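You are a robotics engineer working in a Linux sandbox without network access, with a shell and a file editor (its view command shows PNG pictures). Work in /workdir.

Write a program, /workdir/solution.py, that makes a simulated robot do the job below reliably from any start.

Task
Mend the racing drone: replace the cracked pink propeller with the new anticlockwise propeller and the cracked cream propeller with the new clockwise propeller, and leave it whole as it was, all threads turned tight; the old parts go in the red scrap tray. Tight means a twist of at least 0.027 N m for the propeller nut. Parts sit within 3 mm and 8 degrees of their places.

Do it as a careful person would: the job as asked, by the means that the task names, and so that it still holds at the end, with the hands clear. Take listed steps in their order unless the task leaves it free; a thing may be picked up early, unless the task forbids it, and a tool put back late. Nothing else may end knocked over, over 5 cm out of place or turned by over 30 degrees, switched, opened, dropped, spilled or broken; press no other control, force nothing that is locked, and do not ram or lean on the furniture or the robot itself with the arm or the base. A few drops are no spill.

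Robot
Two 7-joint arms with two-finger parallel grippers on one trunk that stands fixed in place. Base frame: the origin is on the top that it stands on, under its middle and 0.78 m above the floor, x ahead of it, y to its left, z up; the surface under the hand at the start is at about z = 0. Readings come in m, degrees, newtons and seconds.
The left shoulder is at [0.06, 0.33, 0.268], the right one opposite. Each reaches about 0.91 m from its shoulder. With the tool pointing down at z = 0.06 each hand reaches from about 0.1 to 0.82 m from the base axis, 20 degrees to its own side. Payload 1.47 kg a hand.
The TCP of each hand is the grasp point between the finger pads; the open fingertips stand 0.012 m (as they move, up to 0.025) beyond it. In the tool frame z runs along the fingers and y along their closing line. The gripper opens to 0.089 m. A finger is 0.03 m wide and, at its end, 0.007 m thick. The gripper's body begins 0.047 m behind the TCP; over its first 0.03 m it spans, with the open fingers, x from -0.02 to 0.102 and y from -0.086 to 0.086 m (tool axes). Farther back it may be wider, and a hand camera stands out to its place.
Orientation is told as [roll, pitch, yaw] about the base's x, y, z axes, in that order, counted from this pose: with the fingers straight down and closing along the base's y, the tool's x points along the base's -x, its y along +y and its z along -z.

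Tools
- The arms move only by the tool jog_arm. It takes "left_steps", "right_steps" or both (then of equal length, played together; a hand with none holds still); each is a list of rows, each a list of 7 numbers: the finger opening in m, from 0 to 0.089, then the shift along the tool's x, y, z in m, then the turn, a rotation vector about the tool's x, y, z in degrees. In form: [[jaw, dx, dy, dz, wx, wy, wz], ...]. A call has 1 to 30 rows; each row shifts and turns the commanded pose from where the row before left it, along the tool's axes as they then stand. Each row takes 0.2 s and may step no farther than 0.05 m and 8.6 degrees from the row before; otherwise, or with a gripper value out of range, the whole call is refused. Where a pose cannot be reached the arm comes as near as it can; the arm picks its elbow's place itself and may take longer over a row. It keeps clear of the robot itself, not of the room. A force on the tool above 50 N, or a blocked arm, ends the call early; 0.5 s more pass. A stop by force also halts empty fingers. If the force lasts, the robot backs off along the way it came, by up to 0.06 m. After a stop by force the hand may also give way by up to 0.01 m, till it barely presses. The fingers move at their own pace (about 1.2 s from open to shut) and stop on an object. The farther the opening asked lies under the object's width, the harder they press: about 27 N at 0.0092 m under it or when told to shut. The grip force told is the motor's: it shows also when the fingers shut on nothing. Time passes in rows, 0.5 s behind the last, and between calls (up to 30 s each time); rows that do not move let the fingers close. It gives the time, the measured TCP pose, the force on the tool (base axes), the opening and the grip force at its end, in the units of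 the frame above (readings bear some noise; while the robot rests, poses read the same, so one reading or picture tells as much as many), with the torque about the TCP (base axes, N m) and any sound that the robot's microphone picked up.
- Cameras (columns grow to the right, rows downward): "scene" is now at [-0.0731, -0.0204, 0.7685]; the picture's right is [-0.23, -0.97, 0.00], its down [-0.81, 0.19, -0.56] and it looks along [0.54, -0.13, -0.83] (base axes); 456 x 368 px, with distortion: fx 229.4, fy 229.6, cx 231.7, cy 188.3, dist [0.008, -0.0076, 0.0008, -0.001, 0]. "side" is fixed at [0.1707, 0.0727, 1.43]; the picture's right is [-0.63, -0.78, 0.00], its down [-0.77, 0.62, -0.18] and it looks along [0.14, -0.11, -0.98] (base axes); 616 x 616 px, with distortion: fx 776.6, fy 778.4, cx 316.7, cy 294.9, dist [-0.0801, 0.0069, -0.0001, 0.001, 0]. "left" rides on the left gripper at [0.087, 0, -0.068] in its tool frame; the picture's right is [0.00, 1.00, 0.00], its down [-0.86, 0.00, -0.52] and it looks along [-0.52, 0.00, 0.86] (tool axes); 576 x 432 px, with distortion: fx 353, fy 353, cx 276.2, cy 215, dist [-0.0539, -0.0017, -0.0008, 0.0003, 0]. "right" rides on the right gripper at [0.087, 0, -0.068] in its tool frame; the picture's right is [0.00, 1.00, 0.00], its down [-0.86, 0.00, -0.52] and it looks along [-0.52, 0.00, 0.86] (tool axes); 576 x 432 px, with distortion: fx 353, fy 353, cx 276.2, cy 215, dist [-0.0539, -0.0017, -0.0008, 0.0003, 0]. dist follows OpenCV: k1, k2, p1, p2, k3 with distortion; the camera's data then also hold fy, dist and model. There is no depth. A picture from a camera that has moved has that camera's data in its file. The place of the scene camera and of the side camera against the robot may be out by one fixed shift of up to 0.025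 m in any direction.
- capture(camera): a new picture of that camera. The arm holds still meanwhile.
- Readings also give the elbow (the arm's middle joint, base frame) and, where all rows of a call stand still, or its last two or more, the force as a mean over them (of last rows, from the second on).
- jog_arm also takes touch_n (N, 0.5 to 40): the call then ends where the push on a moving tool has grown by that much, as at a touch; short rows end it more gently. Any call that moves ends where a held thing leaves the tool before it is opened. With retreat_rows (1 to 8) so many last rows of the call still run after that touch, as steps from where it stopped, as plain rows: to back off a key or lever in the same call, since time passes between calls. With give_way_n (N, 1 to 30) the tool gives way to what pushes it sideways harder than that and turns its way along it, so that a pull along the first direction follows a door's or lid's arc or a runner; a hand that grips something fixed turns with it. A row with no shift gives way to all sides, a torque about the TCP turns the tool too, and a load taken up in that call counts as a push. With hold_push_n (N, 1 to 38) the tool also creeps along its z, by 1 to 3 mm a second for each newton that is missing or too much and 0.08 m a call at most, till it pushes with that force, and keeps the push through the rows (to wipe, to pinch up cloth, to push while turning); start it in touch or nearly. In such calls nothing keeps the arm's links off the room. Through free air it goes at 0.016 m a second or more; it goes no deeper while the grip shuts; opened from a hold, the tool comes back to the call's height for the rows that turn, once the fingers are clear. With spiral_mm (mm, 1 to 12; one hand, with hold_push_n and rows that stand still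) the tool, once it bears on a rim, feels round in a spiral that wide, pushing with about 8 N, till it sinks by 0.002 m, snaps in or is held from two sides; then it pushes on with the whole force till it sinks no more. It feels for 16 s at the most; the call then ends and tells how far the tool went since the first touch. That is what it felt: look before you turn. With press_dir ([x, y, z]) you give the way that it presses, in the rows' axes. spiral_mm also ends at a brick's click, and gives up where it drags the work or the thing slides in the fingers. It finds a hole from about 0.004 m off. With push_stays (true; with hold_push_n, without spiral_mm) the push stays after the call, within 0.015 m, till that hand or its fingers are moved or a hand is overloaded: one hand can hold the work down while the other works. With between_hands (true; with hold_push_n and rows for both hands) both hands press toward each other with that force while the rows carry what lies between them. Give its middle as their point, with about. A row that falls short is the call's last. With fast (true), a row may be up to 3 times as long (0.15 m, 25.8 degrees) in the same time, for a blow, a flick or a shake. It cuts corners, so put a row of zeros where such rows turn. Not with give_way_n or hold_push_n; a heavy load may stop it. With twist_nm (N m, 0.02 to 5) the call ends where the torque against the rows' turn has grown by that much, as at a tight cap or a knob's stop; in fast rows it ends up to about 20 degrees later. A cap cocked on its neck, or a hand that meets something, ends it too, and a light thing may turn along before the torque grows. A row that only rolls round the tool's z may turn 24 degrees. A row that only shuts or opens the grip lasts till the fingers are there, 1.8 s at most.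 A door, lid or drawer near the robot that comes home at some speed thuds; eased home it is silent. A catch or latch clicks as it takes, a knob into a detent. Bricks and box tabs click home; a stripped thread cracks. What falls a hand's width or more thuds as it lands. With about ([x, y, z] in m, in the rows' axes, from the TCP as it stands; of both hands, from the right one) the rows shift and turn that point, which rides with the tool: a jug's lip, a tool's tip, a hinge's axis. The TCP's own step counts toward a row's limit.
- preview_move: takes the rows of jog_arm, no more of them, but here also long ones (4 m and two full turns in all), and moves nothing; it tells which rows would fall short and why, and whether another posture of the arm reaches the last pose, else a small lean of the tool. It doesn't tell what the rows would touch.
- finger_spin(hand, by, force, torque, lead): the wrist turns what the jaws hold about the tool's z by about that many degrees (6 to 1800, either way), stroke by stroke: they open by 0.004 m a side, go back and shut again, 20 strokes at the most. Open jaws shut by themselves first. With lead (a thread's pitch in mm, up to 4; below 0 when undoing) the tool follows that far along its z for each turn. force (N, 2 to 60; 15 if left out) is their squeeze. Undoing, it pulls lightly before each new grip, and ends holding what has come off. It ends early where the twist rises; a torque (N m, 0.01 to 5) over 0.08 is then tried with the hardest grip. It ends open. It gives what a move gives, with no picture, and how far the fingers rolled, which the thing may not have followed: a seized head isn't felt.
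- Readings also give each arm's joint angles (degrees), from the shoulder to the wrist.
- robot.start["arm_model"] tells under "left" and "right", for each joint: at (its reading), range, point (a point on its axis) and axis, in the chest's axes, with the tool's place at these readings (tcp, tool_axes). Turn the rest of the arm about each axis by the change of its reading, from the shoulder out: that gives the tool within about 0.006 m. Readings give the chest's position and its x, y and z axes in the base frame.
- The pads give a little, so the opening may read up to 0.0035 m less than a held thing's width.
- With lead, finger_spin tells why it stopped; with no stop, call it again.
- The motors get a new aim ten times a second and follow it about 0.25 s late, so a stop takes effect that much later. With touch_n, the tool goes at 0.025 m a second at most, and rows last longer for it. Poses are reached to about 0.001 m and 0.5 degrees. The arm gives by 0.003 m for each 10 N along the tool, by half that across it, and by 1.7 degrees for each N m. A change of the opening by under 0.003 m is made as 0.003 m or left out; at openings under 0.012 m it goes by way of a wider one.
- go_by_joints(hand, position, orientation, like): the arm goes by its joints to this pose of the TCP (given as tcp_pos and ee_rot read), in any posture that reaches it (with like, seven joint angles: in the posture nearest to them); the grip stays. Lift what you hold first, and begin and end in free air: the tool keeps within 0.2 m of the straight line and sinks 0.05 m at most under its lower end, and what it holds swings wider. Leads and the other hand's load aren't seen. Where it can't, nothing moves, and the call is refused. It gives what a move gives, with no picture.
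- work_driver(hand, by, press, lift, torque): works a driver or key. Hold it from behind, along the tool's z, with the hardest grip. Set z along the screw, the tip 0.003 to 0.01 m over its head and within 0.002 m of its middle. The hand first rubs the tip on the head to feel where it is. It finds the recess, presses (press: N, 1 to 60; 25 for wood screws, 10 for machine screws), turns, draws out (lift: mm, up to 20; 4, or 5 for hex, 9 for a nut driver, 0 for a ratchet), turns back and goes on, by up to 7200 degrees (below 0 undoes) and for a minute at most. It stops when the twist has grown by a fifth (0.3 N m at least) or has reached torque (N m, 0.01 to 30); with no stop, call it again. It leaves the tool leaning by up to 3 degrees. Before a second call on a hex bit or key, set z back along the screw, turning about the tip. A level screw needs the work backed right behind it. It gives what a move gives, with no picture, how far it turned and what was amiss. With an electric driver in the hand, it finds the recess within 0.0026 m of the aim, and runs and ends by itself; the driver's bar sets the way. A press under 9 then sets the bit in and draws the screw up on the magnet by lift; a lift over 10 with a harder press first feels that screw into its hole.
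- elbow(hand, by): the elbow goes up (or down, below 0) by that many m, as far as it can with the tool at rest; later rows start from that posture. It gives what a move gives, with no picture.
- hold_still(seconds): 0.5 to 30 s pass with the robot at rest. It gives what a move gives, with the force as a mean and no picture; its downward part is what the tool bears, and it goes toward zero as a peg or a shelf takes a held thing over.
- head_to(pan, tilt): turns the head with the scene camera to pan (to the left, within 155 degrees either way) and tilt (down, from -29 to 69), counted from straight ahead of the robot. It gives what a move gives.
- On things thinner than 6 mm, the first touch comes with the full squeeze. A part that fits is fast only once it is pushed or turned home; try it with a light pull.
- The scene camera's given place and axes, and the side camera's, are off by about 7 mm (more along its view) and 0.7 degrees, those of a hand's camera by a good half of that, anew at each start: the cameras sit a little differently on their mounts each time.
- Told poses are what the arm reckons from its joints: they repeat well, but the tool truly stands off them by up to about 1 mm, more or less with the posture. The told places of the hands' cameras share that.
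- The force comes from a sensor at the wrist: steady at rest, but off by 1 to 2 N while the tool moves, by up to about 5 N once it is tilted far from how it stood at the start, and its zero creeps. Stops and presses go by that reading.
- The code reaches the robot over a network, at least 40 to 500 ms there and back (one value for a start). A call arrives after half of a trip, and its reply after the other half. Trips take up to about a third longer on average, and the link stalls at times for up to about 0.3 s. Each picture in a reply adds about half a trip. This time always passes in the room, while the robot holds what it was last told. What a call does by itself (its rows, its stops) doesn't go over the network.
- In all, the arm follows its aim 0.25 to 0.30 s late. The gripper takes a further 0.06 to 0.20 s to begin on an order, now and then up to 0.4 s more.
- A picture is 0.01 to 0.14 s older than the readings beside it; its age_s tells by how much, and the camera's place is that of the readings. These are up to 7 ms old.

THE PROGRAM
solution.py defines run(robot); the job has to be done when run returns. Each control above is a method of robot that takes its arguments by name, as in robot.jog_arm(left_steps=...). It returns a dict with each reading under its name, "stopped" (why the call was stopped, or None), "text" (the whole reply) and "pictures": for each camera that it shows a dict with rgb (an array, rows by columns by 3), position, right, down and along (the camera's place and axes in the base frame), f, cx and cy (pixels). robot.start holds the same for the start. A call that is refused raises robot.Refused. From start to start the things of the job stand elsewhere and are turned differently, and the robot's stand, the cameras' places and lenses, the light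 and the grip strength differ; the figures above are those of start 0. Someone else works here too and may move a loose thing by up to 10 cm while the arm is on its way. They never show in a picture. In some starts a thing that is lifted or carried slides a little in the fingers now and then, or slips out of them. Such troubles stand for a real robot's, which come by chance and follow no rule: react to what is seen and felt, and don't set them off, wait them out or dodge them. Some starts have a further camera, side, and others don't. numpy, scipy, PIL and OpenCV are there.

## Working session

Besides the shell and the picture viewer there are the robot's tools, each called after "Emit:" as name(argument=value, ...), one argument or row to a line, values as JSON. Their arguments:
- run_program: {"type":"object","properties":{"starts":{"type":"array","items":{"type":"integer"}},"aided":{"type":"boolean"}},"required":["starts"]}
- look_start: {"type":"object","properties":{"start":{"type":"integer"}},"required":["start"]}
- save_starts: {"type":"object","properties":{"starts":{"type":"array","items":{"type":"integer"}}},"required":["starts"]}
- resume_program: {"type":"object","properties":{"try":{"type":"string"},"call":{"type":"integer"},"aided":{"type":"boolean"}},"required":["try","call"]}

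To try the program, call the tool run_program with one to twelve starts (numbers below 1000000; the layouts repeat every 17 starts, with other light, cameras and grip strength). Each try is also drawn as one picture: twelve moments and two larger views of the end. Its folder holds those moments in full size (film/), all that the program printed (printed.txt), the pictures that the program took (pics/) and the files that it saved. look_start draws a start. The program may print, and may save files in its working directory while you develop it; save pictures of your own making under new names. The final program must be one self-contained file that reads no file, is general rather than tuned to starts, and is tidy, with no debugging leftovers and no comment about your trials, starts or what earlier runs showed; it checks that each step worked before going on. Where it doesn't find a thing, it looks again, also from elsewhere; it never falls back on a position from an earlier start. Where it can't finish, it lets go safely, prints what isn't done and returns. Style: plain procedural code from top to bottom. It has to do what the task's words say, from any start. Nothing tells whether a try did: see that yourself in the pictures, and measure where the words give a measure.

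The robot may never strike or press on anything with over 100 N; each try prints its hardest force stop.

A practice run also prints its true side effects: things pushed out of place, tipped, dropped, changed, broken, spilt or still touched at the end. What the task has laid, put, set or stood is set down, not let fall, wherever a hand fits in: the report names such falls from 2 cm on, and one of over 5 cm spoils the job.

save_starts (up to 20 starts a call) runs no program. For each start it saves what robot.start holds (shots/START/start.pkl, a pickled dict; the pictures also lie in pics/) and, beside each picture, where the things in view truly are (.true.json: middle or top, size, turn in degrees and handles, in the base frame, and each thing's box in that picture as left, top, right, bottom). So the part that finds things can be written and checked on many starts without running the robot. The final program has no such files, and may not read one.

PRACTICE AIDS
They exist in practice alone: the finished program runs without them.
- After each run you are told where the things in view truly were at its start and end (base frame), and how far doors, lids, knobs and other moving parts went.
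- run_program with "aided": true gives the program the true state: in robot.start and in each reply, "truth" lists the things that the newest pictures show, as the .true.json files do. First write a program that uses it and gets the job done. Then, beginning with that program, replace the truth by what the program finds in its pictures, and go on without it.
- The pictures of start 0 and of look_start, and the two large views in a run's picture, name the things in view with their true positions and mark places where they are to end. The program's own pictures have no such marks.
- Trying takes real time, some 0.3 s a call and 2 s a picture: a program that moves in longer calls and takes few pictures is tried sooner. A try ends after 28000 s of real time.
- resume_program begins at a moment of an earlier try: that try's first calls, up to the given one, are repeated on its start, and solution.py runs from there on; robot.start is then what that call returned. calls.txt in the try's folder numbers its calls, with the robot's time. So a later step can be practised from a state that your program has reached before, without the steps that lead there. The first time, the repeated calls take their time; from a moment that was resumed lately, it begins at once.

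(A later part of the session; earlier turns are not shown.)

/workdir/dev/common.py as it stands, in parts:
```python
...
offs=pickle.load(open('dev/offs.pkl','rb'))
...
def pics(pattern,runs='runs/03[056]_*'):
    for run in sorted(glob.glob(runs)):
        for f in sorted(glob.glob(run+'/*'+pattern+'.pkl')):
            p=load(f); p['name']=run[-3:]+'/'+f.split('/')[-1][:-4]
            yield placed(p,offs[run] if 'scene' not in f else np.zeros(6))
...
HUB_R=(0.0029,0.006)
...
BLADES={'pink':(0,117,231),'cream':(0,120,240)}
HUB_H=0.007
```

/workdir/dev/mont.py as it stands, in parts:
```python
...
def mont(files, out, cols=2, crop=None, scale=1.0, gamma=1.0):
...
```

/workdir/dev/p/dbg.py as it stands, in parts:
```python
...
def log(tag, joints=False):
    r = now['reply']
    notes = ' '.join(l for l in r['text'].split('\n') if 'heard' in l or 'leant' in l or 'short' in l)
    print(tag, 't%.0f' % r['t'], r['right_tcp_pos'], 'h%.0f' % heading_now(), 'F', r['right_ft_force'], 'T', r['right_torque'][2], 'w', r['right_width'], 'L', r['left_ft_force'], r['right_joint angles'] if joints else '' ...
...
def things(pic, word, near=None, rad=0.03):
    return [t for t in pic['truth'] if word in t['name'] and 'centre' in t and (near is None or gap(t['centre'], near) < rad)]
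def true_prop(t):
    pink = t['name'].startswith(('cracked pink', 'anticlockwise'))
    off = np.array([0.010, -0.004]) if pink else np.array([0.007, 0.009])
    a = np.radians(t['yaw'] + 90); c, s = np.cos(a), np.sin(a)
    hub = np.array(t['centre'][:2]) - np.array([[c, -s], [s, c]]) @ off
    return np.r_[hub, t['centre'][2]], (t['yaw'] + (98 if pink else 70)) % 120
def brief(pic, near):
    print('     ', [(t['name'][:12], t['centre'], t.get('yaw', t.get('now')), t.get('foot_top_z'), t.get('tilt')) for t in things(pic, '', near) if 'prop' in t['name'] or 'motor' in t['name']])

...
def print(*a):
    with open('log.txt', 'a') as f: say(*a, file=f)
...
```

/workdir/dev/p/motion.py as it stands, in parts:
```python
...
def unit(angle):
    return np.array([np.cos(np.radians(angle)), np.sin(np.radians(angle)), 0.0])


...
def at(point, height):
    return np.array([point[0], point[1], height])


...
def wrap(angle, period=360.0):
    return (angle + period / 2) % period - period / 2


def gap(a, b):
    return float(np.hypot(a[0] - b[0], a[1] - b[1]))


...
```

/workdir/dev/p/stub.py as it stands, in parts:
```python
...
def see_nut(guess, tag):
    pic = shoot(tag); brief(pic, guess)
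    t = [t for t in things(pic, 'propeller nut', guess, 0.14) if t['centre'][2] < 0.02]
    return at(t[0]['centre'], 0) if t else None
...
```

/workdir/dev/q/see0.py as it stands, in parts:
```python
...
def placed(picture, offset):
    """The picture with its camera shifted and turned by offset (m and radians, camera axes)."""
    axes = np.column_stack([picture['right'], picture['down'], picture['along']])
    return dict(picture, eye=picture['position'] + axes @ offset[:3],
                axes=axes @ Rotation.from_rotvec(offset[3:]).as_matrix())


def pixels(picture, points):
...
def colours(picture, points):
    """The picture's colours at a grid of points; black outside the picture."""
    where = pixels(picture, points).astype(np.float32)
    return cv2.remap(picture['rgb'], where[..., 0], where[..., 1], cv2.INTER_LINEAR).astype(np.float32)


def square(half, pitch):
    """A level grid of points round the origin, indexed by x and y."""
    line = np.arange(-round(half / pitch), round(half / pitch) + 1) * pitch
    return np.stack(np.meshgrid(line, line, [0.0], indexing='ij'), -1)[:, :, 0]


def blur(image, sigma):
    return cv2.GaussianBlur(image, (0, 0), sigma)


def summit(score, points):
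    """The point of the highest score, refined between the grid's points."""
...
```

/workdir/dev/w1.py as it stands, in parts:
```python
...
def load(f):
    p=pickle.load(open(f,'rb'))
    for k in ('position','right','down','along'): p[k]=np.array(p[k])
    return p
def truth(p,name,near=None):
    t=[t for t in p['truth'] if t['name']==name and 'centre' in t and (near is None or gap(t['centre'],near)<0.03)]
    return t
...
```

View /workdir/view/m.png

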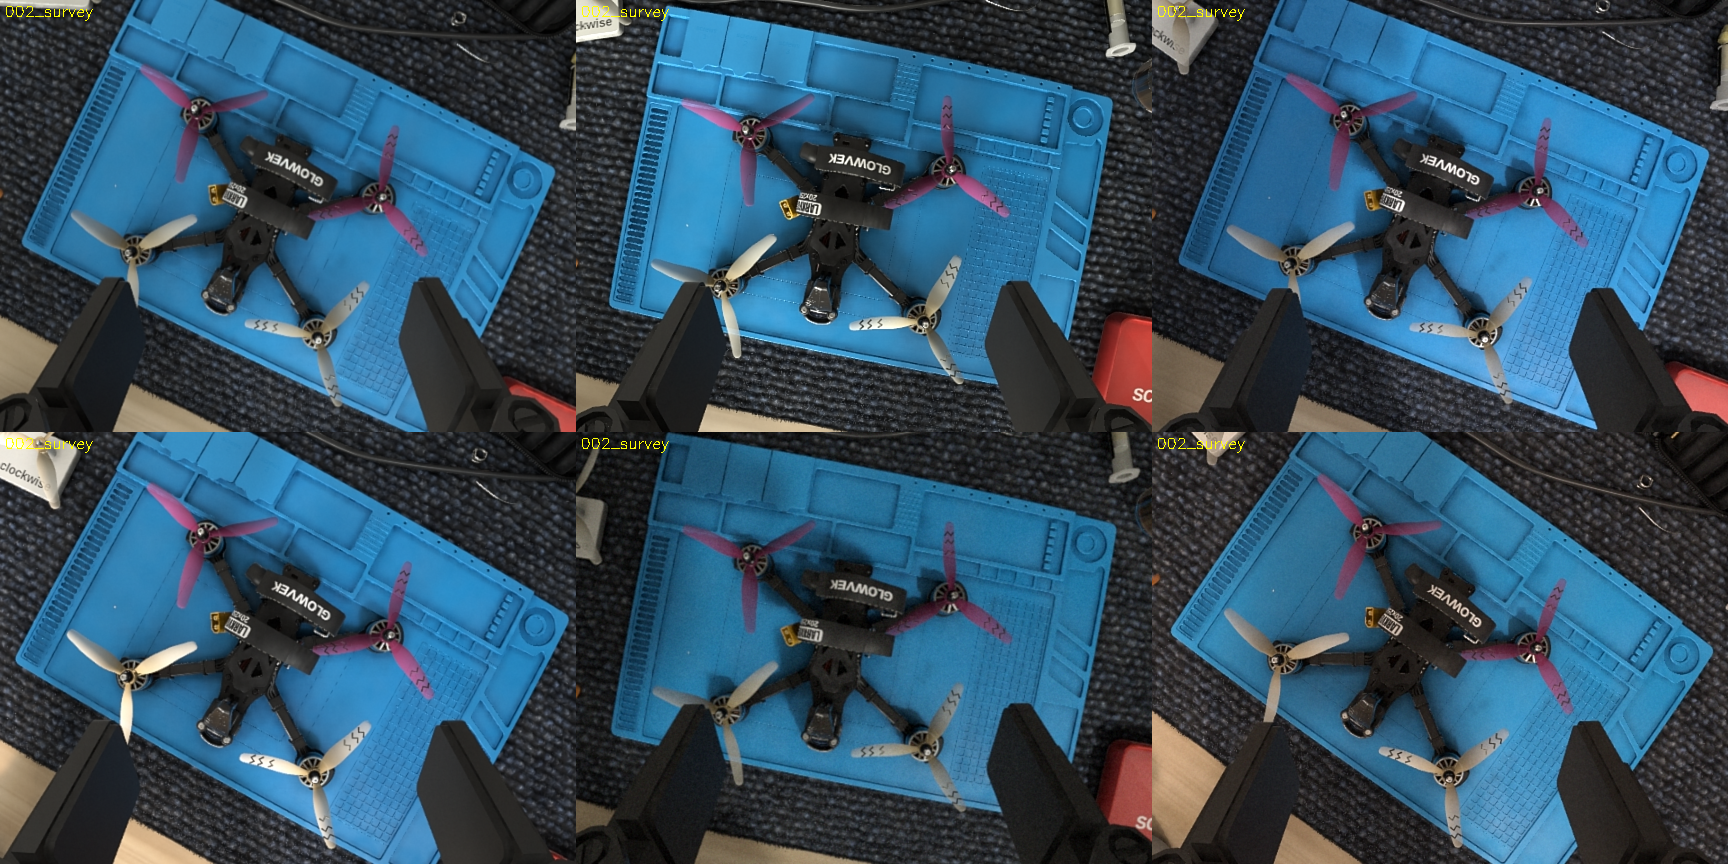

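View /workdir/view/m2.png

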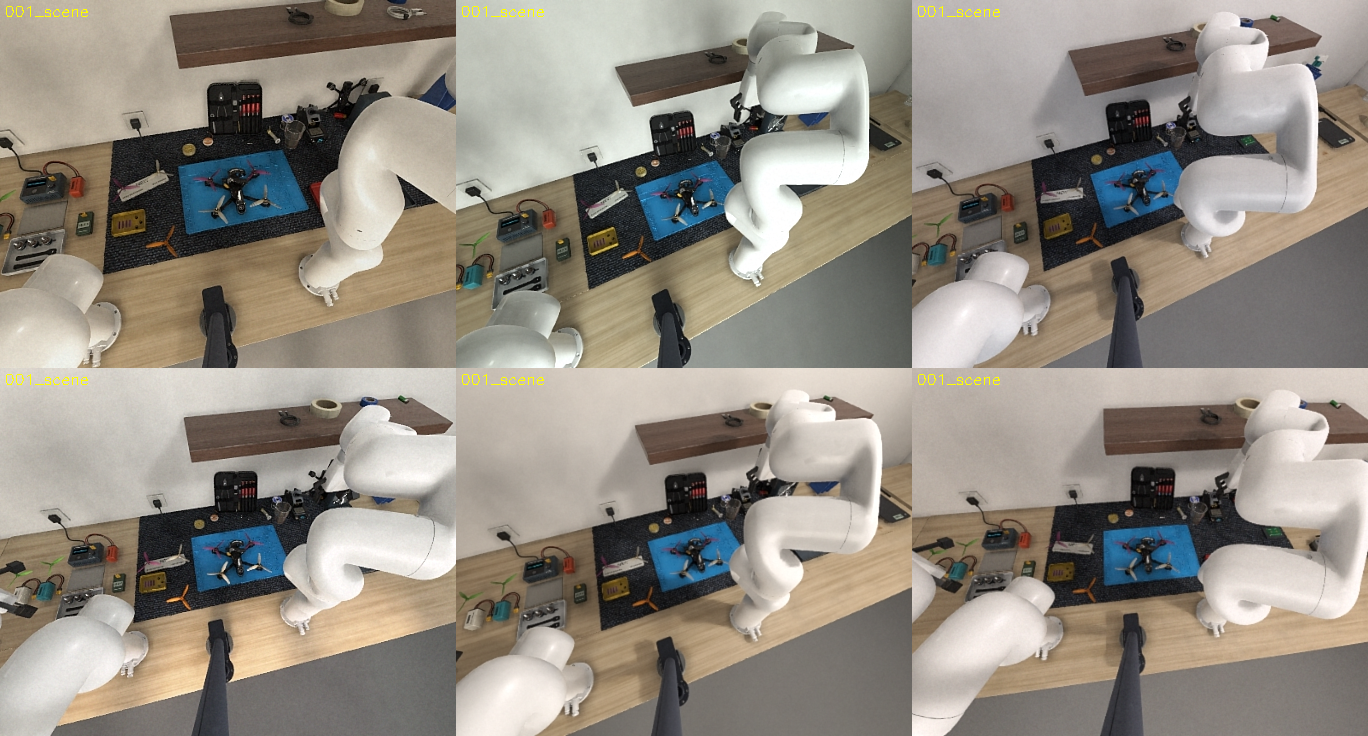

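```bash
cd /workdir && python dev/mont.py runs/036_start{119,123}/0{15_trayscene_pink,18_tray_pink,39_trayscene_cream,42_tray_cream}.pkl runs/036_start{119,123}/0{20_stand_pink,44_stand_cream}.pkl -c 4 -s 0.75 -o view/m.png; cat runs/036_start129/printed.txt | tail -20; cat runs/036_start119/log.txt | cut -c1-210 | head -70
```

```text
FAILED TypeError("unsupported operand type(s) for -: 'float' and 'NoneType'")
      [('propeller nu', [0.473, -0.234, 0.041], -90.0, [0.037, 0.045], 0), ('cracked pink', [0.483, -0.238, 0.035], -90.0, [0.031, 0.039], 0), ('rear left mo', [0.473, -0.234, 0.022], -0.0, None, None)]
shaft top t37 [0.4729, -0.2343, 0.0709] h-82 F [0.3, -0.3, 0.3] T 0.0 w 0.0 L [0.2, 0.1, -0.1]  stopped in row 8 (right hand): the force on the tool changed by as muc 
rotor -25 t42 [0.4731, -0.234, 0.065] h-70 F [-0.4, -0.2, -0.4] T -0.01 w 0.0093 L [0.2, 0.0, 0.0]   
      [('propeller nu', [0.473, -0.234, 0.041], -114.0, [0.037, 0.045], 0), ('cracked pink', [0.48, -0.242, 0.035], -114.0, [0.031, 0.039], 0), ('rear left mo', [0.473, -0.234, 0.022], -24.3, None, None)]
block False [-2.00383401e-04 -2.89307976e-04 -1.59758754e-05] [ 30.8  55.2   3.7  78.4  67.2  59.9 -52.6] [0.29   0.1882 0.3921]
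undo 0 t60 [0.4731, -0.2339, 0.0656] h-22 F [-0.3, 0.3, -0.3] T -0.01 w 0.0081 L [0.0, 0.4, -0.1]   
undo 4 t81 [0.4738, -0.2337, 0.0683] h-22 F [-0.7, -0.2, 2.2] T -0.01 w 0.0081 L [0.0, 0.5, 0.0]   
undo 8 t102 [0.4731, -0.2344, 0.0681] h-22 F [0.3, 0.2, -0.2] T 0.0 w 0.0081 L [0.1, 0.3, -0.1]   
undo 12 t121 [0.4735, -0.2339, 0.0673] h-22 F [0.5, 0.0, -0.2] T -0.01 w 0.0081 L [0.0, 0.4, -0.1]   
undo 16 t140 [0.4727, -0.2342, 0.0672] h-22 F [-2.8, 0.2, 1.0] T -0.01 w 0.0081 L [0.1, 0.4, 0.0]   
undo 17 t145 [0.4733, -0.2346, 0.0672] h-22 F [0.4, -0.6, -0.1] T 0.0 w 0.0081 L [0.1, 0.4, -0.1]   
undo 18 t150 [0.4735, -0.2337, 0.068] h-22 F [0.2, -0.2, 0.1] T 0.0 w 0.0081 L [0.1, 0.3, -0.1]   
   pull 0.4
lifted t155 [0.4738, -0.2337, 0.0852] h-22 F [0.3, 0.4, -0.5] T -0.01 w 0.0081 L [0.2, 0.3, 0.1]   
      [('propeller nu', [0.474, -0.234, 0.064], -22.0, [0.06, 0.067], 0), ('cracked pink', [0.484, -0.236, 0.035], -76.0, [0.031, 0.039], 0), ('rear left mo', [0.474, -0.234, 0.022], 13.3, None, None)]
parked t162 [0.4122, -0.3347, 0.0303] h-66 F [0.0, 0.2, -0.1] T 0.0 w 0.0081 L [0.1, 0.3, -0.1]  stopped in row 8 (right hand): the force on the tool changed by as muc 
      [('propeller nu', [0.412, -0.335, 0.007], -66.0, [0.003, 0.01], 0)]
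      tray [0.295, -0.505, 0.013] -90.0
over old t178 [0.4928, -0.2179, 0.0916] h127 F [0.1, 0.2, -0.6] T 0.0 w 0.0884 L [0.0, -0.1, -0.3] [24.9, 8.1, -10.3, 132.0, 2.0, 40.4, -114.0]  
      [('cracked pink', [0.484, -0.236, 0.035], -76.0, [0.031, 0.039], 0), ('rear left mo', [0.474, -0.234, 0.022], 13.3, None, None)]
at old t183 [0.4975, -0.225, 0.0447] h112 F [0.0, -0.1, -0.5] T 0.0 w 0.0884 L [0.0, -0.1, -0.2]   
gripped t185 [0.4959, -0.2248, 0.0454] h112 F [-2.5, -1.4, 1.9] T 0.01 w 0.0809 L [0.0, -0.1, -0.3]   
turned t186 [0.4939, -0.2193, 0.0456] h127 F [-2.6, -1.2, 2.3] T -0.03 w 0.0809 L [0.1, -0.1, -0.3]   
  !! t189.8 jog_arm [0.4941, -0.2192, 0.0699] 0.0809 None ['heard: pop']
pulled t190 [0.4941, -0.2192, 0.0699] h127 F [-0.3, -0.1, -0.5] T 0.0 w 0.0809 L [0.0, -0.1, -0.3]   heard: pop
      [('cracked pink', [0.486, -0.232, 0.059], -60.0, [0.055, 0.063], 0), ('rear left mo', [0.475, -0.234, 0.022], 28.9, None, None)]
over tray t196 [0.2954, -0.5049, 0.0695] h0 F [0.2, 0.0, -0.6] T 0.0 w 0.0809 L [0.0, -0.2, -0.4] [-17.7, -17.3, -21.4, 163.8, -11.3, 32.7, -29.0]  
      tray [0.295, -0.505, 0.013] -90.0
in tray t202 [0.2953, -0.5052, 0.0199] h-0 F [0.4, -0.1, -0.1] T 0.0 w 0.0809 L [0.1, -0.1, -0.3]  stopped in row 17 (right hand): the force on the tool changed by as mu 
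      [('cracked pink', [0.29, -0.491, 0.008], 172.0, [0.004, 0.012], 0)]
over new, tilt 4 t211 [0.5076, 0.245, 0.0756] h-2 F [0.3, 0.0, -0.5] T -0.01 w 0.0887 L [0.0, -0.1, -0.3] [53.2, 68.6, -0.2, 35.2, -3.1, 74.0, 55.8]  
      [('anticlockwis', [0.52, 0.27, 0.024], -70.0, [0.02, 0.028], 0)]
at new t216 [0.5083, 0.2452, 0.0313] h-2 F [0.3, -0.2, -0.1] T 0.0 w 0.0887 L [-0.1, 0.0, -0.3]   
gripped t217 [0.5084, 0.2452, 0.032] h-2 F [0.3, -0.3, 0.0] T 0.01 w 0.0789 L [-0.1, -0.2, -0.4]   
off peg t220 [0.5083, 0.2455, 0.057] h-2 F [0.3, 0.1, -0.5] T -0.01 w 0.0789 L [0.0, -0.1, -0.4]   
      [('anticlockwis', [0.52, 0.268, 0.049], -75.0, [0.044, 0.054], 1)]
carried t227 [0.3977, -0.3151, 0.1278] h127 F [0.4, -0.2, -0.1] T 0.0 w 0.0789 L [-0.1, -0.3, -0.4] [17.1, -15.5, -16.1, 149.9, -1.8, 47.5, -124.5]  
beside t231 [0.4948, -0.2434, 0.0636] h127 F [0.2, 0.1, -0.4] T 0.0 w 0.0789 L [-0.1, -0.3, -0.4] [22.4, 12.1, -12.3, 132.1, 10.1, 38.4, -125.1]  
      [('anticlockwis', [0.47, -0.249, 0.056], 54.0, [0.05, 0.061], 1), ('rear left mo', [0.475, -0.234, 0.022], 28.9, None, None)]
      [('anticlockwis', [0.469, -0.225, 0.056], 54.0, [0.051, 0.062], 1), ('rear left mo', [0.475, -0.234, 0.022], 28.9, None, None)]
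down t237 [0.4941, -0.22, 0.0583] h127 F [0.0, 0.0, 0.2] T 0.0 w 0.0789 L [-0.1, -0.2, -0.3]  stopped in row 8 (right hand): the force on the tool changed by as muc 
circled t244 [0.4948, -0.2215, 0.0435] h127 F [-3.2, -1.7, 2.4] T -0.01 w 0.0789 L [-0.1, -0.2, -0.3]   
on shaft t246 [0.4957, -0.2207, 0.044] h127 F [-0.2, 0.2, 1.3] T 0.0 w 0.0789 L [-0.1, -0.2, -0.3]  stopped in row 2 (right hand): the force on the tool changed by as muc 
      [('anticlockwis', [0.471, -0.226, 0.036], 53.0, [0.031, 0.042], 1), ('rear left mo', [0.476, -0.235, 0.022], -12.2, None, None)]
      [('anticlockwis', [0.471, -0.226, 0.036], 54.0, [0.032, 0.04], 0), ('rear left mo', [0.476, -0.235, 0.022], -12.2, None, None)]
      [('anticlockwis', [0.471, -0.226, 0.036], 54.0, [0.032, 0.04], 0), ('rear left mo', [0.476, -0.235, 0.022], -12.2, None, None)]
press jaw t261 [0.4762, -0.2346, 0.0813] h-82 F [-0.2, 0.2, 0.0] T 0.0 w 0.0107 L [0.0, -0.3, -0.3]   
  !! t266.9 jog_arm [0.4767, -0.234, 0.0628] 0.0104 stopped in row 25 (right hand): the force on the tool changed by as much as was asked; the commanded pose now lies on the row's line, as far along as the tool
pressed t267 [0.4767, -0.234, 0.0628] h-82 F [-1.4, -0.7, 1.9] T 0.0 w 0.0104 L [0.0, -0.2, -0.3]  stopped in row 25 (right hand): the force on the tool changed by as mu heard: snap
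      [('anticlockwis', [0.47, -0.226, 0.035], 53.0, [0.031, 0.039], 0), ('rear left mo', [0.476, -0.235, 0.022], -13.4, None, None)]
rotor -48 t275 [0.4761, -0.2356, 0.0656] h-58 F [-0.1, -0.8, -0.1] T 0.0 w 0.0049 L [0.0, -0.2, -0.3]   
      [('anticlockwis', [0.48, -0.225, 0.035], 5.0, [0.031, 0.039], 0), ('rear left mo', [0.476, -0.235, 0.022], -61.4, None, None)]
      [('propeller nu', [0.412, -0.335, 0.007], -66.0, [0.003, 0.01], 0)]
nut picked t289 [0.4116, -0.3352, 0.0302] h-66 F [-0.2, -0.1, -0.3] T 0.01 w 0.0081 L [0.1, -0.2, -0.4]   
nut over t293 [0.4762, -0.2348, 0.0838] h-22 F [0.2, -0.3, -0.4] T 0.0 w 0.0081 L [0.0, -0.1, -0.4]   
      [('anticlockwis', [0.48, -0.225, 0.035], 5.0, [0.031, 0.039], 0), ('propeller nu', [0.477, -0.235, 0.061], -22.0, [0.057, 0.065], 2), ('rear left mo', [0.476, -0.235, 0.022], -61.4, None, None)]
block False [ 9.96165986e-05 -2.89307976e-04  6.84024125e-04] [ 30.8  55.7   3.7  77.3  66.8  60.1 -52.3] [0.2921 0.1879 0.3899]
nut down t305 [0.4762, -0.2348, 0.0692] h-22 F [-0.1, 0.2, -0.1] T 0.0 w 0.0081 L [0.0, 0.2, -0.4]  stopped in row 13 (right hand): the force on the tool changed by as mu 
first t307 [0.4767, -0.2348, 0.069] h218 F [0.2, -0.2, 0.2] T 0.01 w 0.0081 L [0.2, 0.2, -0.4]   
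tighten 0 t312 [0.4762, -0.2354, 0.0665] h217 F [-0.4, 0.8, -0.4] T -0.01 w 0.0081 L [0.1, 0.2, -0.3]   
tighten 4 t331 [0.4761, -0.2344, 0.0654] h218 F [-0.1, 0.0, 0.2] T 0.0 w 0.0081 L [0.1, 0.1, -0.4]   
tighten 8 t350 [0.4755, -0.2351, 0.0645] h218 F [-2.1, -0.1, 0.5] T -0.01 w 0.0081 L [-0.1, 0.1, -0.3]   
tighten 12 t370 [0.4763, -0.2349, 0.0649] h218 F [-0.6, 0.5, 0.2] T 0.0 w 0.0081 L [0.0, 0.0, -0.5]   
tighten 15 t391 [0.4756, -0.2351, 0.0647] h218 F [0.3, -0.5, -0.3] T 0.0 w 0.0081 L [0.0, 0.0, -0.5]   
tighten 16 t403 [0.4759, -0.2347, 0.0658] h218 F [0.1, -0.1, 0.1] T 0.0 w 0.0081 L [0.1, 0.0, -0.5]   
tighten 17 t410 [0.4758, -0.2349, 0.0654] h-61 F [0.2, -0.5, 0.1] T 0.0 w 0.0081 L [0.0, 0.0, -0.6]  stopped in row 11 (right hand): the torque grew by the amount asked; t 
confirmed t413 [0.4758, -0.2349, 0.0654] h-69 F [0.3, 0.4, 0.1] T 0.0 w 0.0081 L [0.0, 0.1, -0.5]  stopped in row 6 (right hand): the torque grew by the amount asked; th 
      [('anticlockwis', [0.486, -0.23, 0.035], -41.0, [0.031, 0.039], 0), ('propeller nu', [0.476, -0.235, 0.041], -68.0, [0.037, 0.045], 0), ('rear left mo', [0.476, -0.235, 0.022], -107.3, None, None)]
MOVED cream [0.344, -0.241, 0.022] [ 0.339 -0.237  0.   ]
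      [('propeller nu', [0.344, -0.241, 0.041], -88.0, [0.037, 0.045], 0), ('cracked crea', [0.351, -0.231, 0.035], -88.0, [0.031, 0.039], 0), ('front left m', [0.344, -0.241, 0.022], -0.0, None, None)]
```

View /workdir/view/m.png

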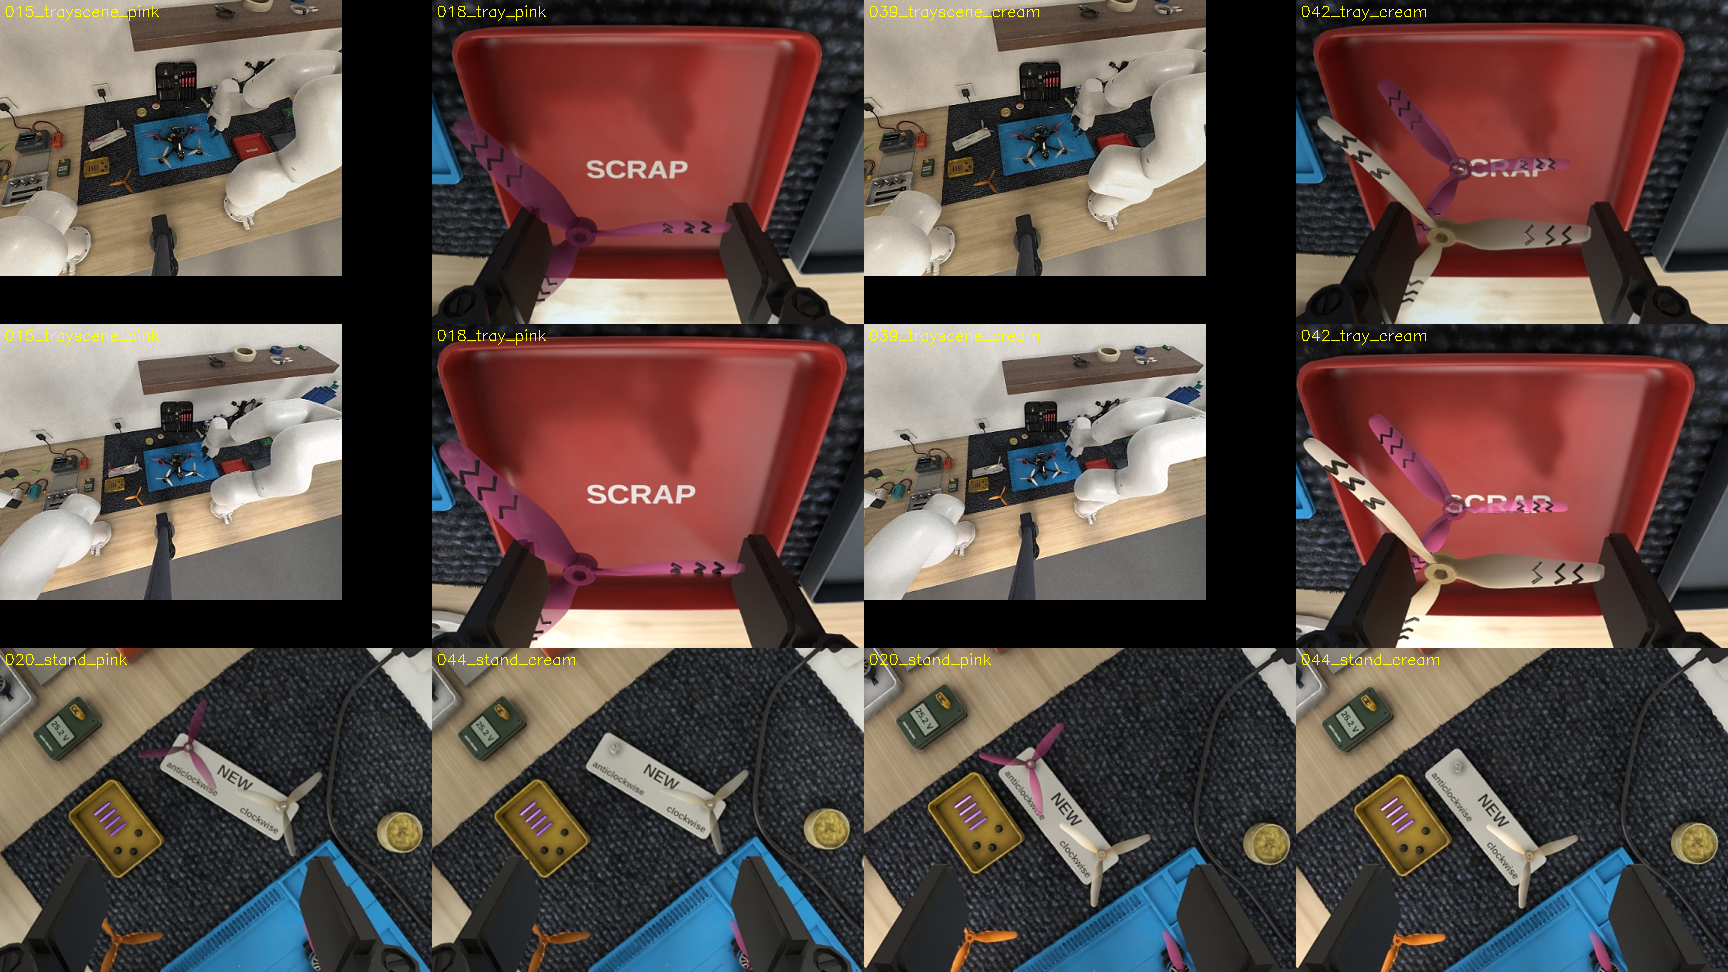

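```bash
cd /workdir && cat > dev/q/see1.py <<'EOF'


def shifted(image, shift):
    """The image read at a place that lies off by shift (in grid steps along x and y)."""
    matrix = np.float32([[1, 0, -shift[1]], [0, 1, -shift[0]]])
    return cv2.warpAffine(image, matrix, image.shape[1::-1], borderMode=cv2.BORDER_REPLICATE)


def tint(image, kind):
    """Two cues in which a blade outdoes its surroundings, and where its colour is likely."""
    red, green, blue = np.moveaxis(np.log(image + 15), -1, 0)
    if kind == 'pink':
        pink = np.clip(np.minimum(red - green, 2.5 * (blue - green) + 0.1), 0, 0.3)
        return np.dstack([pink / 0.12, np.clip(blue - green, -0.1, 0.2) / 0.1]), np.clip((red - green) / 0.1, 0, 1)
    yellow = np.minimum(red, green) - blue
    likely = np.minimum(np.minimum(yellow + 0.35, 0.7 - yellow), np.minimum(0.35 - red + green, green - 4.0))
    return np.dstack([yellow / 0.07, red / 0.3]), np.clip(likely / 0.15, 0, 1)


def find_stars(picture, kind, guess, reach, least=0.5):
    """Middle, blade direction and score of each three-bladed star at the height of guess, best first."""
    pitch = 0.001 if reach < 0.04 else 0.002
    size = round(0.07 / pitch)
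    points = guess + square(reach + 0.071, pitch)
    cues, likely = (blur(layer, 0.0018 / pitch) for layer in tint(blur(colours(picture, points), 0.6), kind))
    maps = []
    for angle in range(0, 360, 3):
        aside = 0.010 * unit(angle + 90) / pitch
        ridge = (cues - np.maximum(shifted(cues, aside), shifted(cues, -aside))).max(-1)
        ridge = np.tanh(np.minimum(ridge, ridge * likely))
        maps.append(sum(shifted(ridge, r * unit(angle) / pitch)[size:-size, size:-size]
                        for r in np.linspace(0.014, 0.062, 9)) / 9)
    blades = np.array([np.roll(maps, -(angle // 3), 0) for angle in BLADES[kind]])
    score = 0.8 * blades.mean(0) + 0.2 * blades.min(0)
    points, stars = points[size:-size, size:-size], []
    while score.max() > least:
        best = int(np.argmax(score.max((1, 2))))
        a, b, c = (score[(best + k) % 120].max() for k in (-1, 0, 1))
        blade = 3 * best + 3 * (a - c) / min(2 * (a - 2 * b + c), -1e-9) + np.mean(BLADES[kind]) - 122.5
        stars.append((summit(score[best], points), float(blade), float(b)))
        score[:, np.linalg.norm(points - stars[-1][0], axis=-1) < 0.08] = 0
    return stars


def cracks(picture, hub, blade):
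    """How strongly dark lines cross a propeller's blades."""
    depths = []
    for angle in (blade, blade + 120, blade + 240):
        strip = (hub + np.linspace(0.02, 0.058, 77)[:, None, None] * unit(angle + 2.5)
                 + np.linspace(-0.003, 0.003, 7)[:, None] * unit(angle + 90))
        light = np.log(colours(picture, strip).sum(-1) + 45)
        depths.append(np.mean(cv2.morphologyEx(light, cv2.MORPH_BLACKHAT, np.ones((11, 1))) ** 2) ** 0.5)
    return float(np.median(depths))


def find_patch(picture, colour, guess, reach):
    """Middle, turn and sides of the outline of the largest blue or red thing at the height of guess."""
    pitch = 0.002
    points = guess + square(reach, pitch)
    red, green, blue = np.moveaxis(blur(colours(picture, points), 1) + 5, -1, 0)
    if colour == 'blue':
        mask = (blue > 1.7 * red) & (green > 1.3 * red) & (blue > 70)
    else:
        mask = (red > 1.6 * green) & (red > 1.6 * blue) & (green < 1.4 * blue) & (red > 40)
    mask = cv2.morphologyEx(mask.astype(np.uint8), cv2.MORPH_CLOSE, np.ones((5, 5)))
    mask = cv2.morphologyEx(mask, cv2.MORPH_OPEN, np.ones((7, 7)))
    outlines = cv2.findContours(mask, cv2.RETR_EXTERNAL, cv2.CHAIN_APPROX_NONE)[0]
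    if not outlines:
        return guess, 0.0, np.zeros(2)
    (j, i), sides, turn = cv2.minAreaRect(max(outlines, key=cv2.contourArea))
    return points[0, 0] + pitch * np.array([i, j, 0]), -turn, pitch * np.sort(sides)


def find_hub(picture, guess, reach):
    """The middle of a hub's top, by its bore, its rim and its foot, and how well they match."""
    pitch, size = 0.0002, 70
    points = guess + square(reach + size * pitch, pitch)
    along_x, along_y = np.gradient(blur(np.log(colours(picture, points) + 15), 1.5), axis=(0, 1))
    strength = ((along_x ** 2 + along_y ** 2).sum(-1, keepdims=True) + 0.0004) ** 0.8
    edges = np.dstack([(along_x ** 2 - along_y ** 2).sum(-1), 2 * (along_x * along_y).sum(-1)]) / strength
    view = picture['eye'] - guess
    foot = at(view, 0.0) * HUB_H / view[2]
    shape = 0
    for middle, radius in ((0 * foot, HUB_R[0]), (0 * foot, HUB_R[1]), (foot, HUB_R[1])):
        spoke = square(size * pitch, pitch) - middle
        ring = np.exp(-((np.linalg.norm(spoke, axis=-1) - radius) / 0.0003) ** 2) * (spoke @ middle >= 0)
        angle = 2 * np.arctan2(spoke[..., 1], spoke[..., 0])
        shape = shape + np.dstack([ring * np.cos(angle), ring * np.sin(angle)])
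    score = cv2.matchTemplate(edges.astype(np.float32), shape.astype(np.float32), cv2.TM_CCORR) / 900
    return summit(score, points[size:-size, size:-size]), float(score.max())
EOF
sed -i 's/^HUB_R=.*/HUB_R=(0.003,0.006)/; s/^HUB_H=.*/HUB_H=0.0055/' dev/common.py
cat > dev/x1.py <<'EOF'
exec(open('dev/common.py').read())
print('mat')
for p in pics('_scene'):
    m=find_patch(p,'blue',np.array([0.4,0,0.0]),0.6); t=truth(p,'cracked cream propeller')
    print(p['name'],np.round(m[0],3),round(m[1]),np.round(m[2],3), np.round(m[0]-t[0]['centre'],3) if t else '')
print('tray')
for pat in ('_trayscene_pink','_tray_pink','_tray_cream','_scrapped_cream'):
  for p in pics(pat):
    t=truth(p,'red scrap tray')
    g=at(t[0]['centre'],0.025) if t else np.array([.3,-.5,.025])
    m=find_patch(p,'red',g,0.25)
    print(p['name'],np.round((m[0]-g)*1e3),round(wrap(m[1]-t[0]['yaw'],90)) if t else '',np.round(m[2],3))
print('survey')
for p in pics('_survey'):
    p=placed(p,np.zeros(6)); c=at(p['eye'],0.035); out=[]
    t0=time.time()
    for kind in ('pink','cream'):
        for h,b,s in find_stars(p,kind,c,0.2,0.35):
            t=things(p,'propeller',h); t=[x for x in t if 'nut' not in x['name']]
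            out.append('%s %s e%.0f s%.2f c%.3f'%(kind,t[0]['name'][:5] if t else None,1e3*gap(true_prop(t[0])[0],h) if t else -1,s,cracks(p,h,b)))
    print(p['name'],' | '.join(out),'%.1fs'%(time.time()-t0))
EOF
python dev/x1.py
```

```text
mat
rt0/001_scene [ 0.446 -0.16   0.   ] 0 [0.308 0.452] [ 0.1    0.068 -0.035]
103/001_scene [ 0.447 -0.264  0.   ] 0 [0.318 0.456] [ 0.101  0.064 -0.035]
106/001_scene [ 0.376 -0.168  0.   ] 0 [0.311 0.453] [ 0.08   0.06  -0.035]
109/001_scene [ 0.436 -0.213  0.   ] -90 [0.318 0.462] [ 0.09   0.065 -0.035]
113/001_scene [ 0.448 -0.229  0.   ] -90 [0.316 0.454] [ 0.102  0.049 -0.035]
119/001_scene [ 0.426 -0.159  0.   ] -90 [0.308 0.45 ] [ 0.08   0.069 -0.035]
120/001_scene [ 0.432 -0.286  0.   ] -1 [0.311 0.451] [ 0.086  0.042 -0.035]
121/001_scene [ 0.437 -0.178  0.   ] 0 [0.318 0.46 ] [ 0.091  0.05  -0.035]
122/001_scene [ 0.377 -0.207  0.   ] 0 [0.31 0.45] [ 0.081  0.071 -0.035]
123/001_scene [ 0.371 -0.143  0.   ] -90 [0.306 0.45 ] [ 0.075  0.085 -0.035]
124/001_scene [ 0.411 -0.152  0.   ] -90 [0.31  0.452] [ 0.065  0.076 -0.035]
125/001_scene [ 0.436 -0.27   0.   ] -90 [0.316 0.456] [ 0.09   0.058 -0.035]
126/001_scene [ 0.435 -0.206  0.   ] 0 [0.314 0.452] [ 0.089  0.072 -0.035]
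127/001_scene [ 0.388 -0.094  0.   ] -1 [0.312 0.453] [ 0.092  0.084 -0.035]
129/001_scene [ 0.433 -0.163  0.   ] 0 [0.31 0.45] [ 0.087  0.065 -0.035]
tray
rt0/015_trayscene_pink [35. 14.  0.] 0 [0.122 0.172]
119/015_trayscene_pink [11. 15.  0.] 3 [0.132 0.177]
120/015_trayscene_pink [30. -4.  0.] 0 [0.104 0.176]
121/015_trayscene_pink [19. -9.  0.] 0 [0.138 0.178]
122/015_trayscene_pink [30. 22.  0.] 0 [0.092 0.168]
123/015_trayscene_pink [27. 34.  0.] 0 [0.094 0.168]
124/015_trayscene_pink [-4. 29.  0.] 2 [0.128 0.168]
125/015_trayscene_pink [33. 11.  0.] 0 [0.098 0.174]
126/015_trayscene_pink [32. 27.  0.] 0 [0.112 0.17 ]
127/015_trayscene_pink [18. 37.  0.] 0 [0.128 0.166]
129/015_trayscene_pink [20. 16.  0.] 0 [0.124 0.168]
rt0/018_tray_pink [ 2. -0.  0.] 1 [0.161 0.161]
119/018_tray_pink [ 2. -1.  0.] 0 [0.16  0.162]
120/018_tray_pink [3. 0. 0.] 0 [0.158 0.16 ]
121/018_tray_pink [ 3. -1.  0.] 0 [0.158 0.162]
122/018_tray_pink [ 1. -1.  0.] 0 [0.158 0.162]
123/018_tray_pink [0. 0. 0.] 0 [0.16 0.16]
124/018_tray_pink [ 1. -1.  0.] 0 [0.158 0.158]
125/018_tray_pink [ 0. -1.  0.] 0 [0.158 0.16 ]
126/018_tray_pink [2. 0. 0.] 0 [0.16 0.16]
127/018_tray_pink [ 1. -0.  0.] 0 [0.16  0.162]
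129/018_tray_pink [4. 1. 0.] 0 [0.158 0.16 ]
119/042_tray_cream [28. -0.  0.] 0 [0.108 0.16 ]
120/042_tray_cream [27. -0.  0.] 0 [0.11 0.16]
121/042_tray_cream [25. -1.  0.] 0 [0.114 0.162]
123/042_tray_cream [27.  1.  0.] 0 [0.106 0.158]
124/042_tray_cream [26. -1.  0.] 0 [0.108 0.158]
125/044_tray_cream [26. -1.  0.] 0 [0.108 0.158]
126/042_tray_cream [24.  0.  0.] 0 [0.116 0.16 ]
127/046_tray_cream [14. -0.  0.] 0 [0.136 0.16 ]
119/043_scrapped_cream [ 2. -2.  0.] 0 [0.16 0.16]
120/043_scrapped_cream [3. 0. 0.] 0 [0.158 0.16 ]
121/043_scrapped_cream [ 2. -1.  0.] 0 [0.16  0.162]
123/043_scrapped_cream [0. 0. 0.] 0 [0.16 0.16]
124/043_scrapped_cream [ 1. -1.  0.] 0 [0.158 0.158]
125/045_scrapped_cream [1. 0. 0.] 0 [0.158 0.16 ]
126/043_scrapped_cream [2. 0. 0.] 0 [0.16 0.16]
127/047_scrapped_cream [0. 1. 0.] 0 [0.16  0.162]
survey
rt0/002_survey pink clock e18 s0.86 c0.012 | pink crack e1 s0.81 c0.087 | cream antic e18 s1.00 c0.007 | cream crack e6 s0.98 c0.133 1.6s
103/002_survey pink crack e8 s0.70 c0.076 | pink clock e15 s0.63 c0.013 | cream crack e7 s0.92 c0.122 | cream antic e18 s0.91 c0.008 1.6s
106/002_survey pink clock e15 s0.82 c0.016 | pink crack e5 s0.81 c0.066 | cream crack e4 s0.98 c0.109 | cream antic e22 s0.74 c0.017 | cream clock e12 s0.45 c0.017 1.6s
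109/002_survey pink crack e7 s0.82 c0.082 | pink clock e23 s0.75 c0.012 | cream crack e6 s0.99 c0.142 | cream antic e30 s0.88 c0.008 | cream clock e20 s0.47 c0.012 1.5s
113/002_survey pink crack e2 s0.81 c0.046 | pink clock e16 s0.70 c0.011 | cream crack e2 s0.96 c0.083 | cream antic e31 s0.62 c0.014 | cream None e-1 s0.35 c0.046 1.7s
119/002_survey pink crack e2 s0.81 c0.059 | pink clock e16 s0.73 c0.011 | cream crack e1 s0.98 c0.122 | cream antic e25 s0.78 c0.008 1.6s
120/002_survey pink crack e3 s0.88 c0.088 | pink clock e19 s0.73 c0.016 | cream crack e2 s0.99 c0.168 | cream antic e22 s0.95 c0.021 | cream clock e17 s0.52 c0.022 1.5s
121/002_survey pink crack e4 s0.92 c0.053 | pink clock e17 s0.82 c0.019 | cream crack e7 s1.00 c0.075 | cream antic e23 s0.92 c0.011 | cream clock e15 s0.39 c0.021 1.6s
122/002_survey pink clock e16 s0.82 c0.016 | pink crack e3 s0.79 c0.099 | cream crack e5 s0.96 c0.162 | cream antic e28 s0.53 c0.011 1.6s
123/002_survey pink crack e2 s0.87 c0.093 | pink clock e18 s0.87 c0.012 | cream crack e4 s1.00 c0.157 | cream antic e20 s0.95 c0.011 | cream None e-1 s0.36 c0.058 1.5s
124/002_survey pink clock e17 s0.80 c0.013 | pink crack e2 s0.79 c0.076 | cream crack e3 s0.97 c0.132 | cream antic e22 s0.90 c0.008 1.6s
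125/002_survey pink crack e3 s0.79 c0.085 | pink clock e20 s0.73 c0.020 | cream crack e3 s0.98 c0.127 | cream antic e26 s0.95 c0.018 | cream clock e17 s0.49 c0.019 | cream crack e2 s0.36 c0.092 1.7s
126/002_survey pink crack e3 s0.84 c0.046 | pink clock e15 s0.75 c0.011 | cream crack e2 s0.98 c0.091 | cream antic e23 s0.97 c0.007 1.5s
127/002_survey pink clock e17 s0.88 c0.019 | pink crack e3 s0.84 c0.086 | cream crack e3 s0.99 c0.182 | cream antic e20 s0.95 c0.010 | cream clock e14 s0.37 c0.017 1.6s
129/002_survey pink clock e14 s0.84 c0.018 | pink crack e4 s0.80 c0.078 | cream crack e3 s0.96 c0.128 | cream antic e27 s0.67 c0.008 | cream None e-1 s0.39 c0.079 1.5s
```

```bash
cd /workdir && grep -n -i -E "nut|MOVED|!!" runs/036_start125/log.txt | cut -c1-260 | tail -22; ls runs/034_start9/*.pkl | xargs -n1 basename | tr '\n' ' '; cat > dev/x2.py <<'EOF'
exec(open('dev/common.py').read())
ims=[]
fs=sorted(glob.glob('runs/036_start*/*_nut_pink.pkl'))[:6]+sorted(glob.glob('runs/036_start125/*_nut*cream.pkl'))+sorted(glob.glob('runs/034_start9/0{28,44,45}*'))+glob.glob('runs/034_start9/028*.pkl')+glob.glob('runs/034_start9/04[45]*.pkl')
for f in fs:
    p=placed(load(f),offs.get(f.rsplit('/',1)[0],np.zeros(6)))
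    ts=[t for t in truth(p,'propeller nut') if t['centre'][2]<0.02]
    if not ts: continue
    t=ts[0]; print(f,t['centre'],t.get('yaw'),t.get('tilt'),t.get('foot_top_z'))
    u,v=pixels(p,np.array(t['centre'])).astype(int)
    im=cv2.copyMakeBorder(p['rgb'],40,40,40,40,0)[v:v+80,u:u+80,::-1]
    im=cv2.resize(im,None,fx=4,fy=4,interpolation=cv2.INTER_CUBIC); im=(255*(im/255.)**0.7).astype(np.uint8)
    cv2.putText(im,f[-24:-4],(2,12),0,0.45,(0,255,255),1); ims.append(im)
mont(ims,'view/m.png',5)
EOF
python dev/x2.py
```

```text
24:  !! t172.9 jog_arm [0.4928, -0.319, 0.0704] 0.0809 None ['heard: pop']
51:  !! t254.9 jog_arm [0.4775, -0.3332, 0.0639] 0.0109 stopped in row 25 (right hand): the force on the tool changed by as much as was asked; the commanded pose now lies on the row's line, as far along as the tool got ['heard: snap']
57:nut picked t273 [0.4125, -0.4343, 0.0302] h-82 F [0.0, 0.1, 0.1] T 0.01 w 0.0081 L [0.2, -0.2, 0.0]   
58:nut over t276 [0.4758, -0.333, 0.0847] h-35 F [0.2, 0.1, 0.1] T 0.01 w 0.0081 L [0.2, -0.3, 0.1]   
61:nut down t288 [0.476, -0.3329, 0.0735] h-35 F [0.0, 0.1, 0.5] T 0.01 w 0.0081 L [0.3, 0.1, 0.0]  stopped in row 7 (right hand): the force on the tool changed by as muc 
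73:MOVED cream [0.343, -0.338, 0.022] [ 0.339 -0.337  0.   ]
97:  !! t552.1 jog_arm [0.3331, -0.3599, 0.0703] 0.0793 None ['heard: pop']
121:  !! t613.9 jog_arm [0.3458, -0.3371, 0.0637] 0.0109 stopped in row 24 (right hand): the force on the tool changed by as much as was asked; the commanded pose now lies on the row's line, as far along as the tool got ['heard: snap']
127:nut picked t632 [0.4222, -0.4108, 0.0281] h-82 F [-0.2, 0.5, -0.1] T 0.01 w 0.0039 L [0.6, -0.1, 0.1]   
128:nut over t635 [0.344, -0.3378, 0.084] h-36 F [-0.3, 0.5, 0.1] T 0.01 w 0.0039 L [0.6, -0.2, 0.2]   
131:nut down t647 [0.3452, -0.3373, 0.0709] h-36 F [-0.3, 0.3, -0.2] T 0.01 w 0.0039 L [0.3, 0.0, 0.0]  stopped in row 10 (right hand): the force on the tool changed by as mu 
001_scene.pkl 002_survey.pkl 003_before_pink.pkl 004_turned_pink.pkl 005_nutheld_pink.pkl 006_nutdown_pink.pkl 007_trayscene_pink.pkl 008_old_pink.pkl 009_oldheld_pink.pkl 010_tray_pink.pkl 011_scrapped_pink.pkl 012_stand_pink.pkl 013_new_pink.pkl 014_newheld_pink.pkl 015_bare_pink.pkl 016_newover_pink.pkl 017_onshaft_pink.pkl 018_released_pink.pkl 019_unpressed_pink.pkl 020_pressed_pink.pkl 021_turned2_pink.pkl 022_nut_pink.pkl 023_nutover_pink.pkl 024_tight_pink.pkl 025_before_cream.pkl 026_turned_cream.pkl 027_nutheld_cream.pkl 028_nutdown_cream.pkl 029_trayscene_cream.pkl 030_old_cream.pkl 031_oldheld_cream.pkl 032_tray_cream.pkl 033_scrapped_cream.pkl 034_stand_cream.pkl 035_new_cream.pkl 036_newheld_cream.pkl 037_bare_cream.pkl 038_newover_cream.pkl 039_onshaft_cream.pkl 040_released_cream.pkl 041_unpressed_cream.pkl 042_pressed_cream.pkl 043_turned2_cream.pkl 044_nut_cream.pkl 045_nutover_cream.pkl runs/036_start119/031_nut_pink.pkl [0.412, -0.335, 0.007] -66.0 0 [0.003, 0.01]
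runs/036_start120/031_nut_pink.pkl [0.413, -0.435, 0.007] -21.0 0 [0.003, 0.01]
runs/036_start121/031_nut_pink.pkl [0.413, -0.336, 0.007] -65.0 0 [0.003, 0.01]
runs/036_start122/031_nut_pink.pkl [0.363, -0.386, 0.007] -14.0 0 [0.003, 0.01]
runs/036_start123/031_nut_pink.pkl [0.362, -0.335, 0.007] -64.0 0 [0.003, 0.01]
runs/036_start124/031_nut_pink.pkl [0.413, -0.336, 0.007] -65.0 0 [0.003, 0.01]
runs/036_start125/040_nutdown_cream.pkl [0.415, -0.434, 0.007] -19.0 0 [0.003, 0.01]
runs/036_start125/057_nut_cream.pkl [0.422, -0.411, 0.008] -22.0 32 [0.003, 0.013]
runs/036_start125/058_nutover_cream.pkl [0.429, -0.357, 0.007] 82.0 90 [0.001, 0.013]
runs/036_start125/059_nuton_cream.pkl [0.429, -0.357, 0.007] 82.0 90 [0.001, 0.013]
runs/034_start9/028_nutdown_cream.pkl [0.414, -0.384, 0.007] 12.0 90 [0.001, 0.013]
runs/034_start9/044_nut_cream.pkl [0.414, -0.384, 0.007] 12.0 90 [0.001, 0.013]
```

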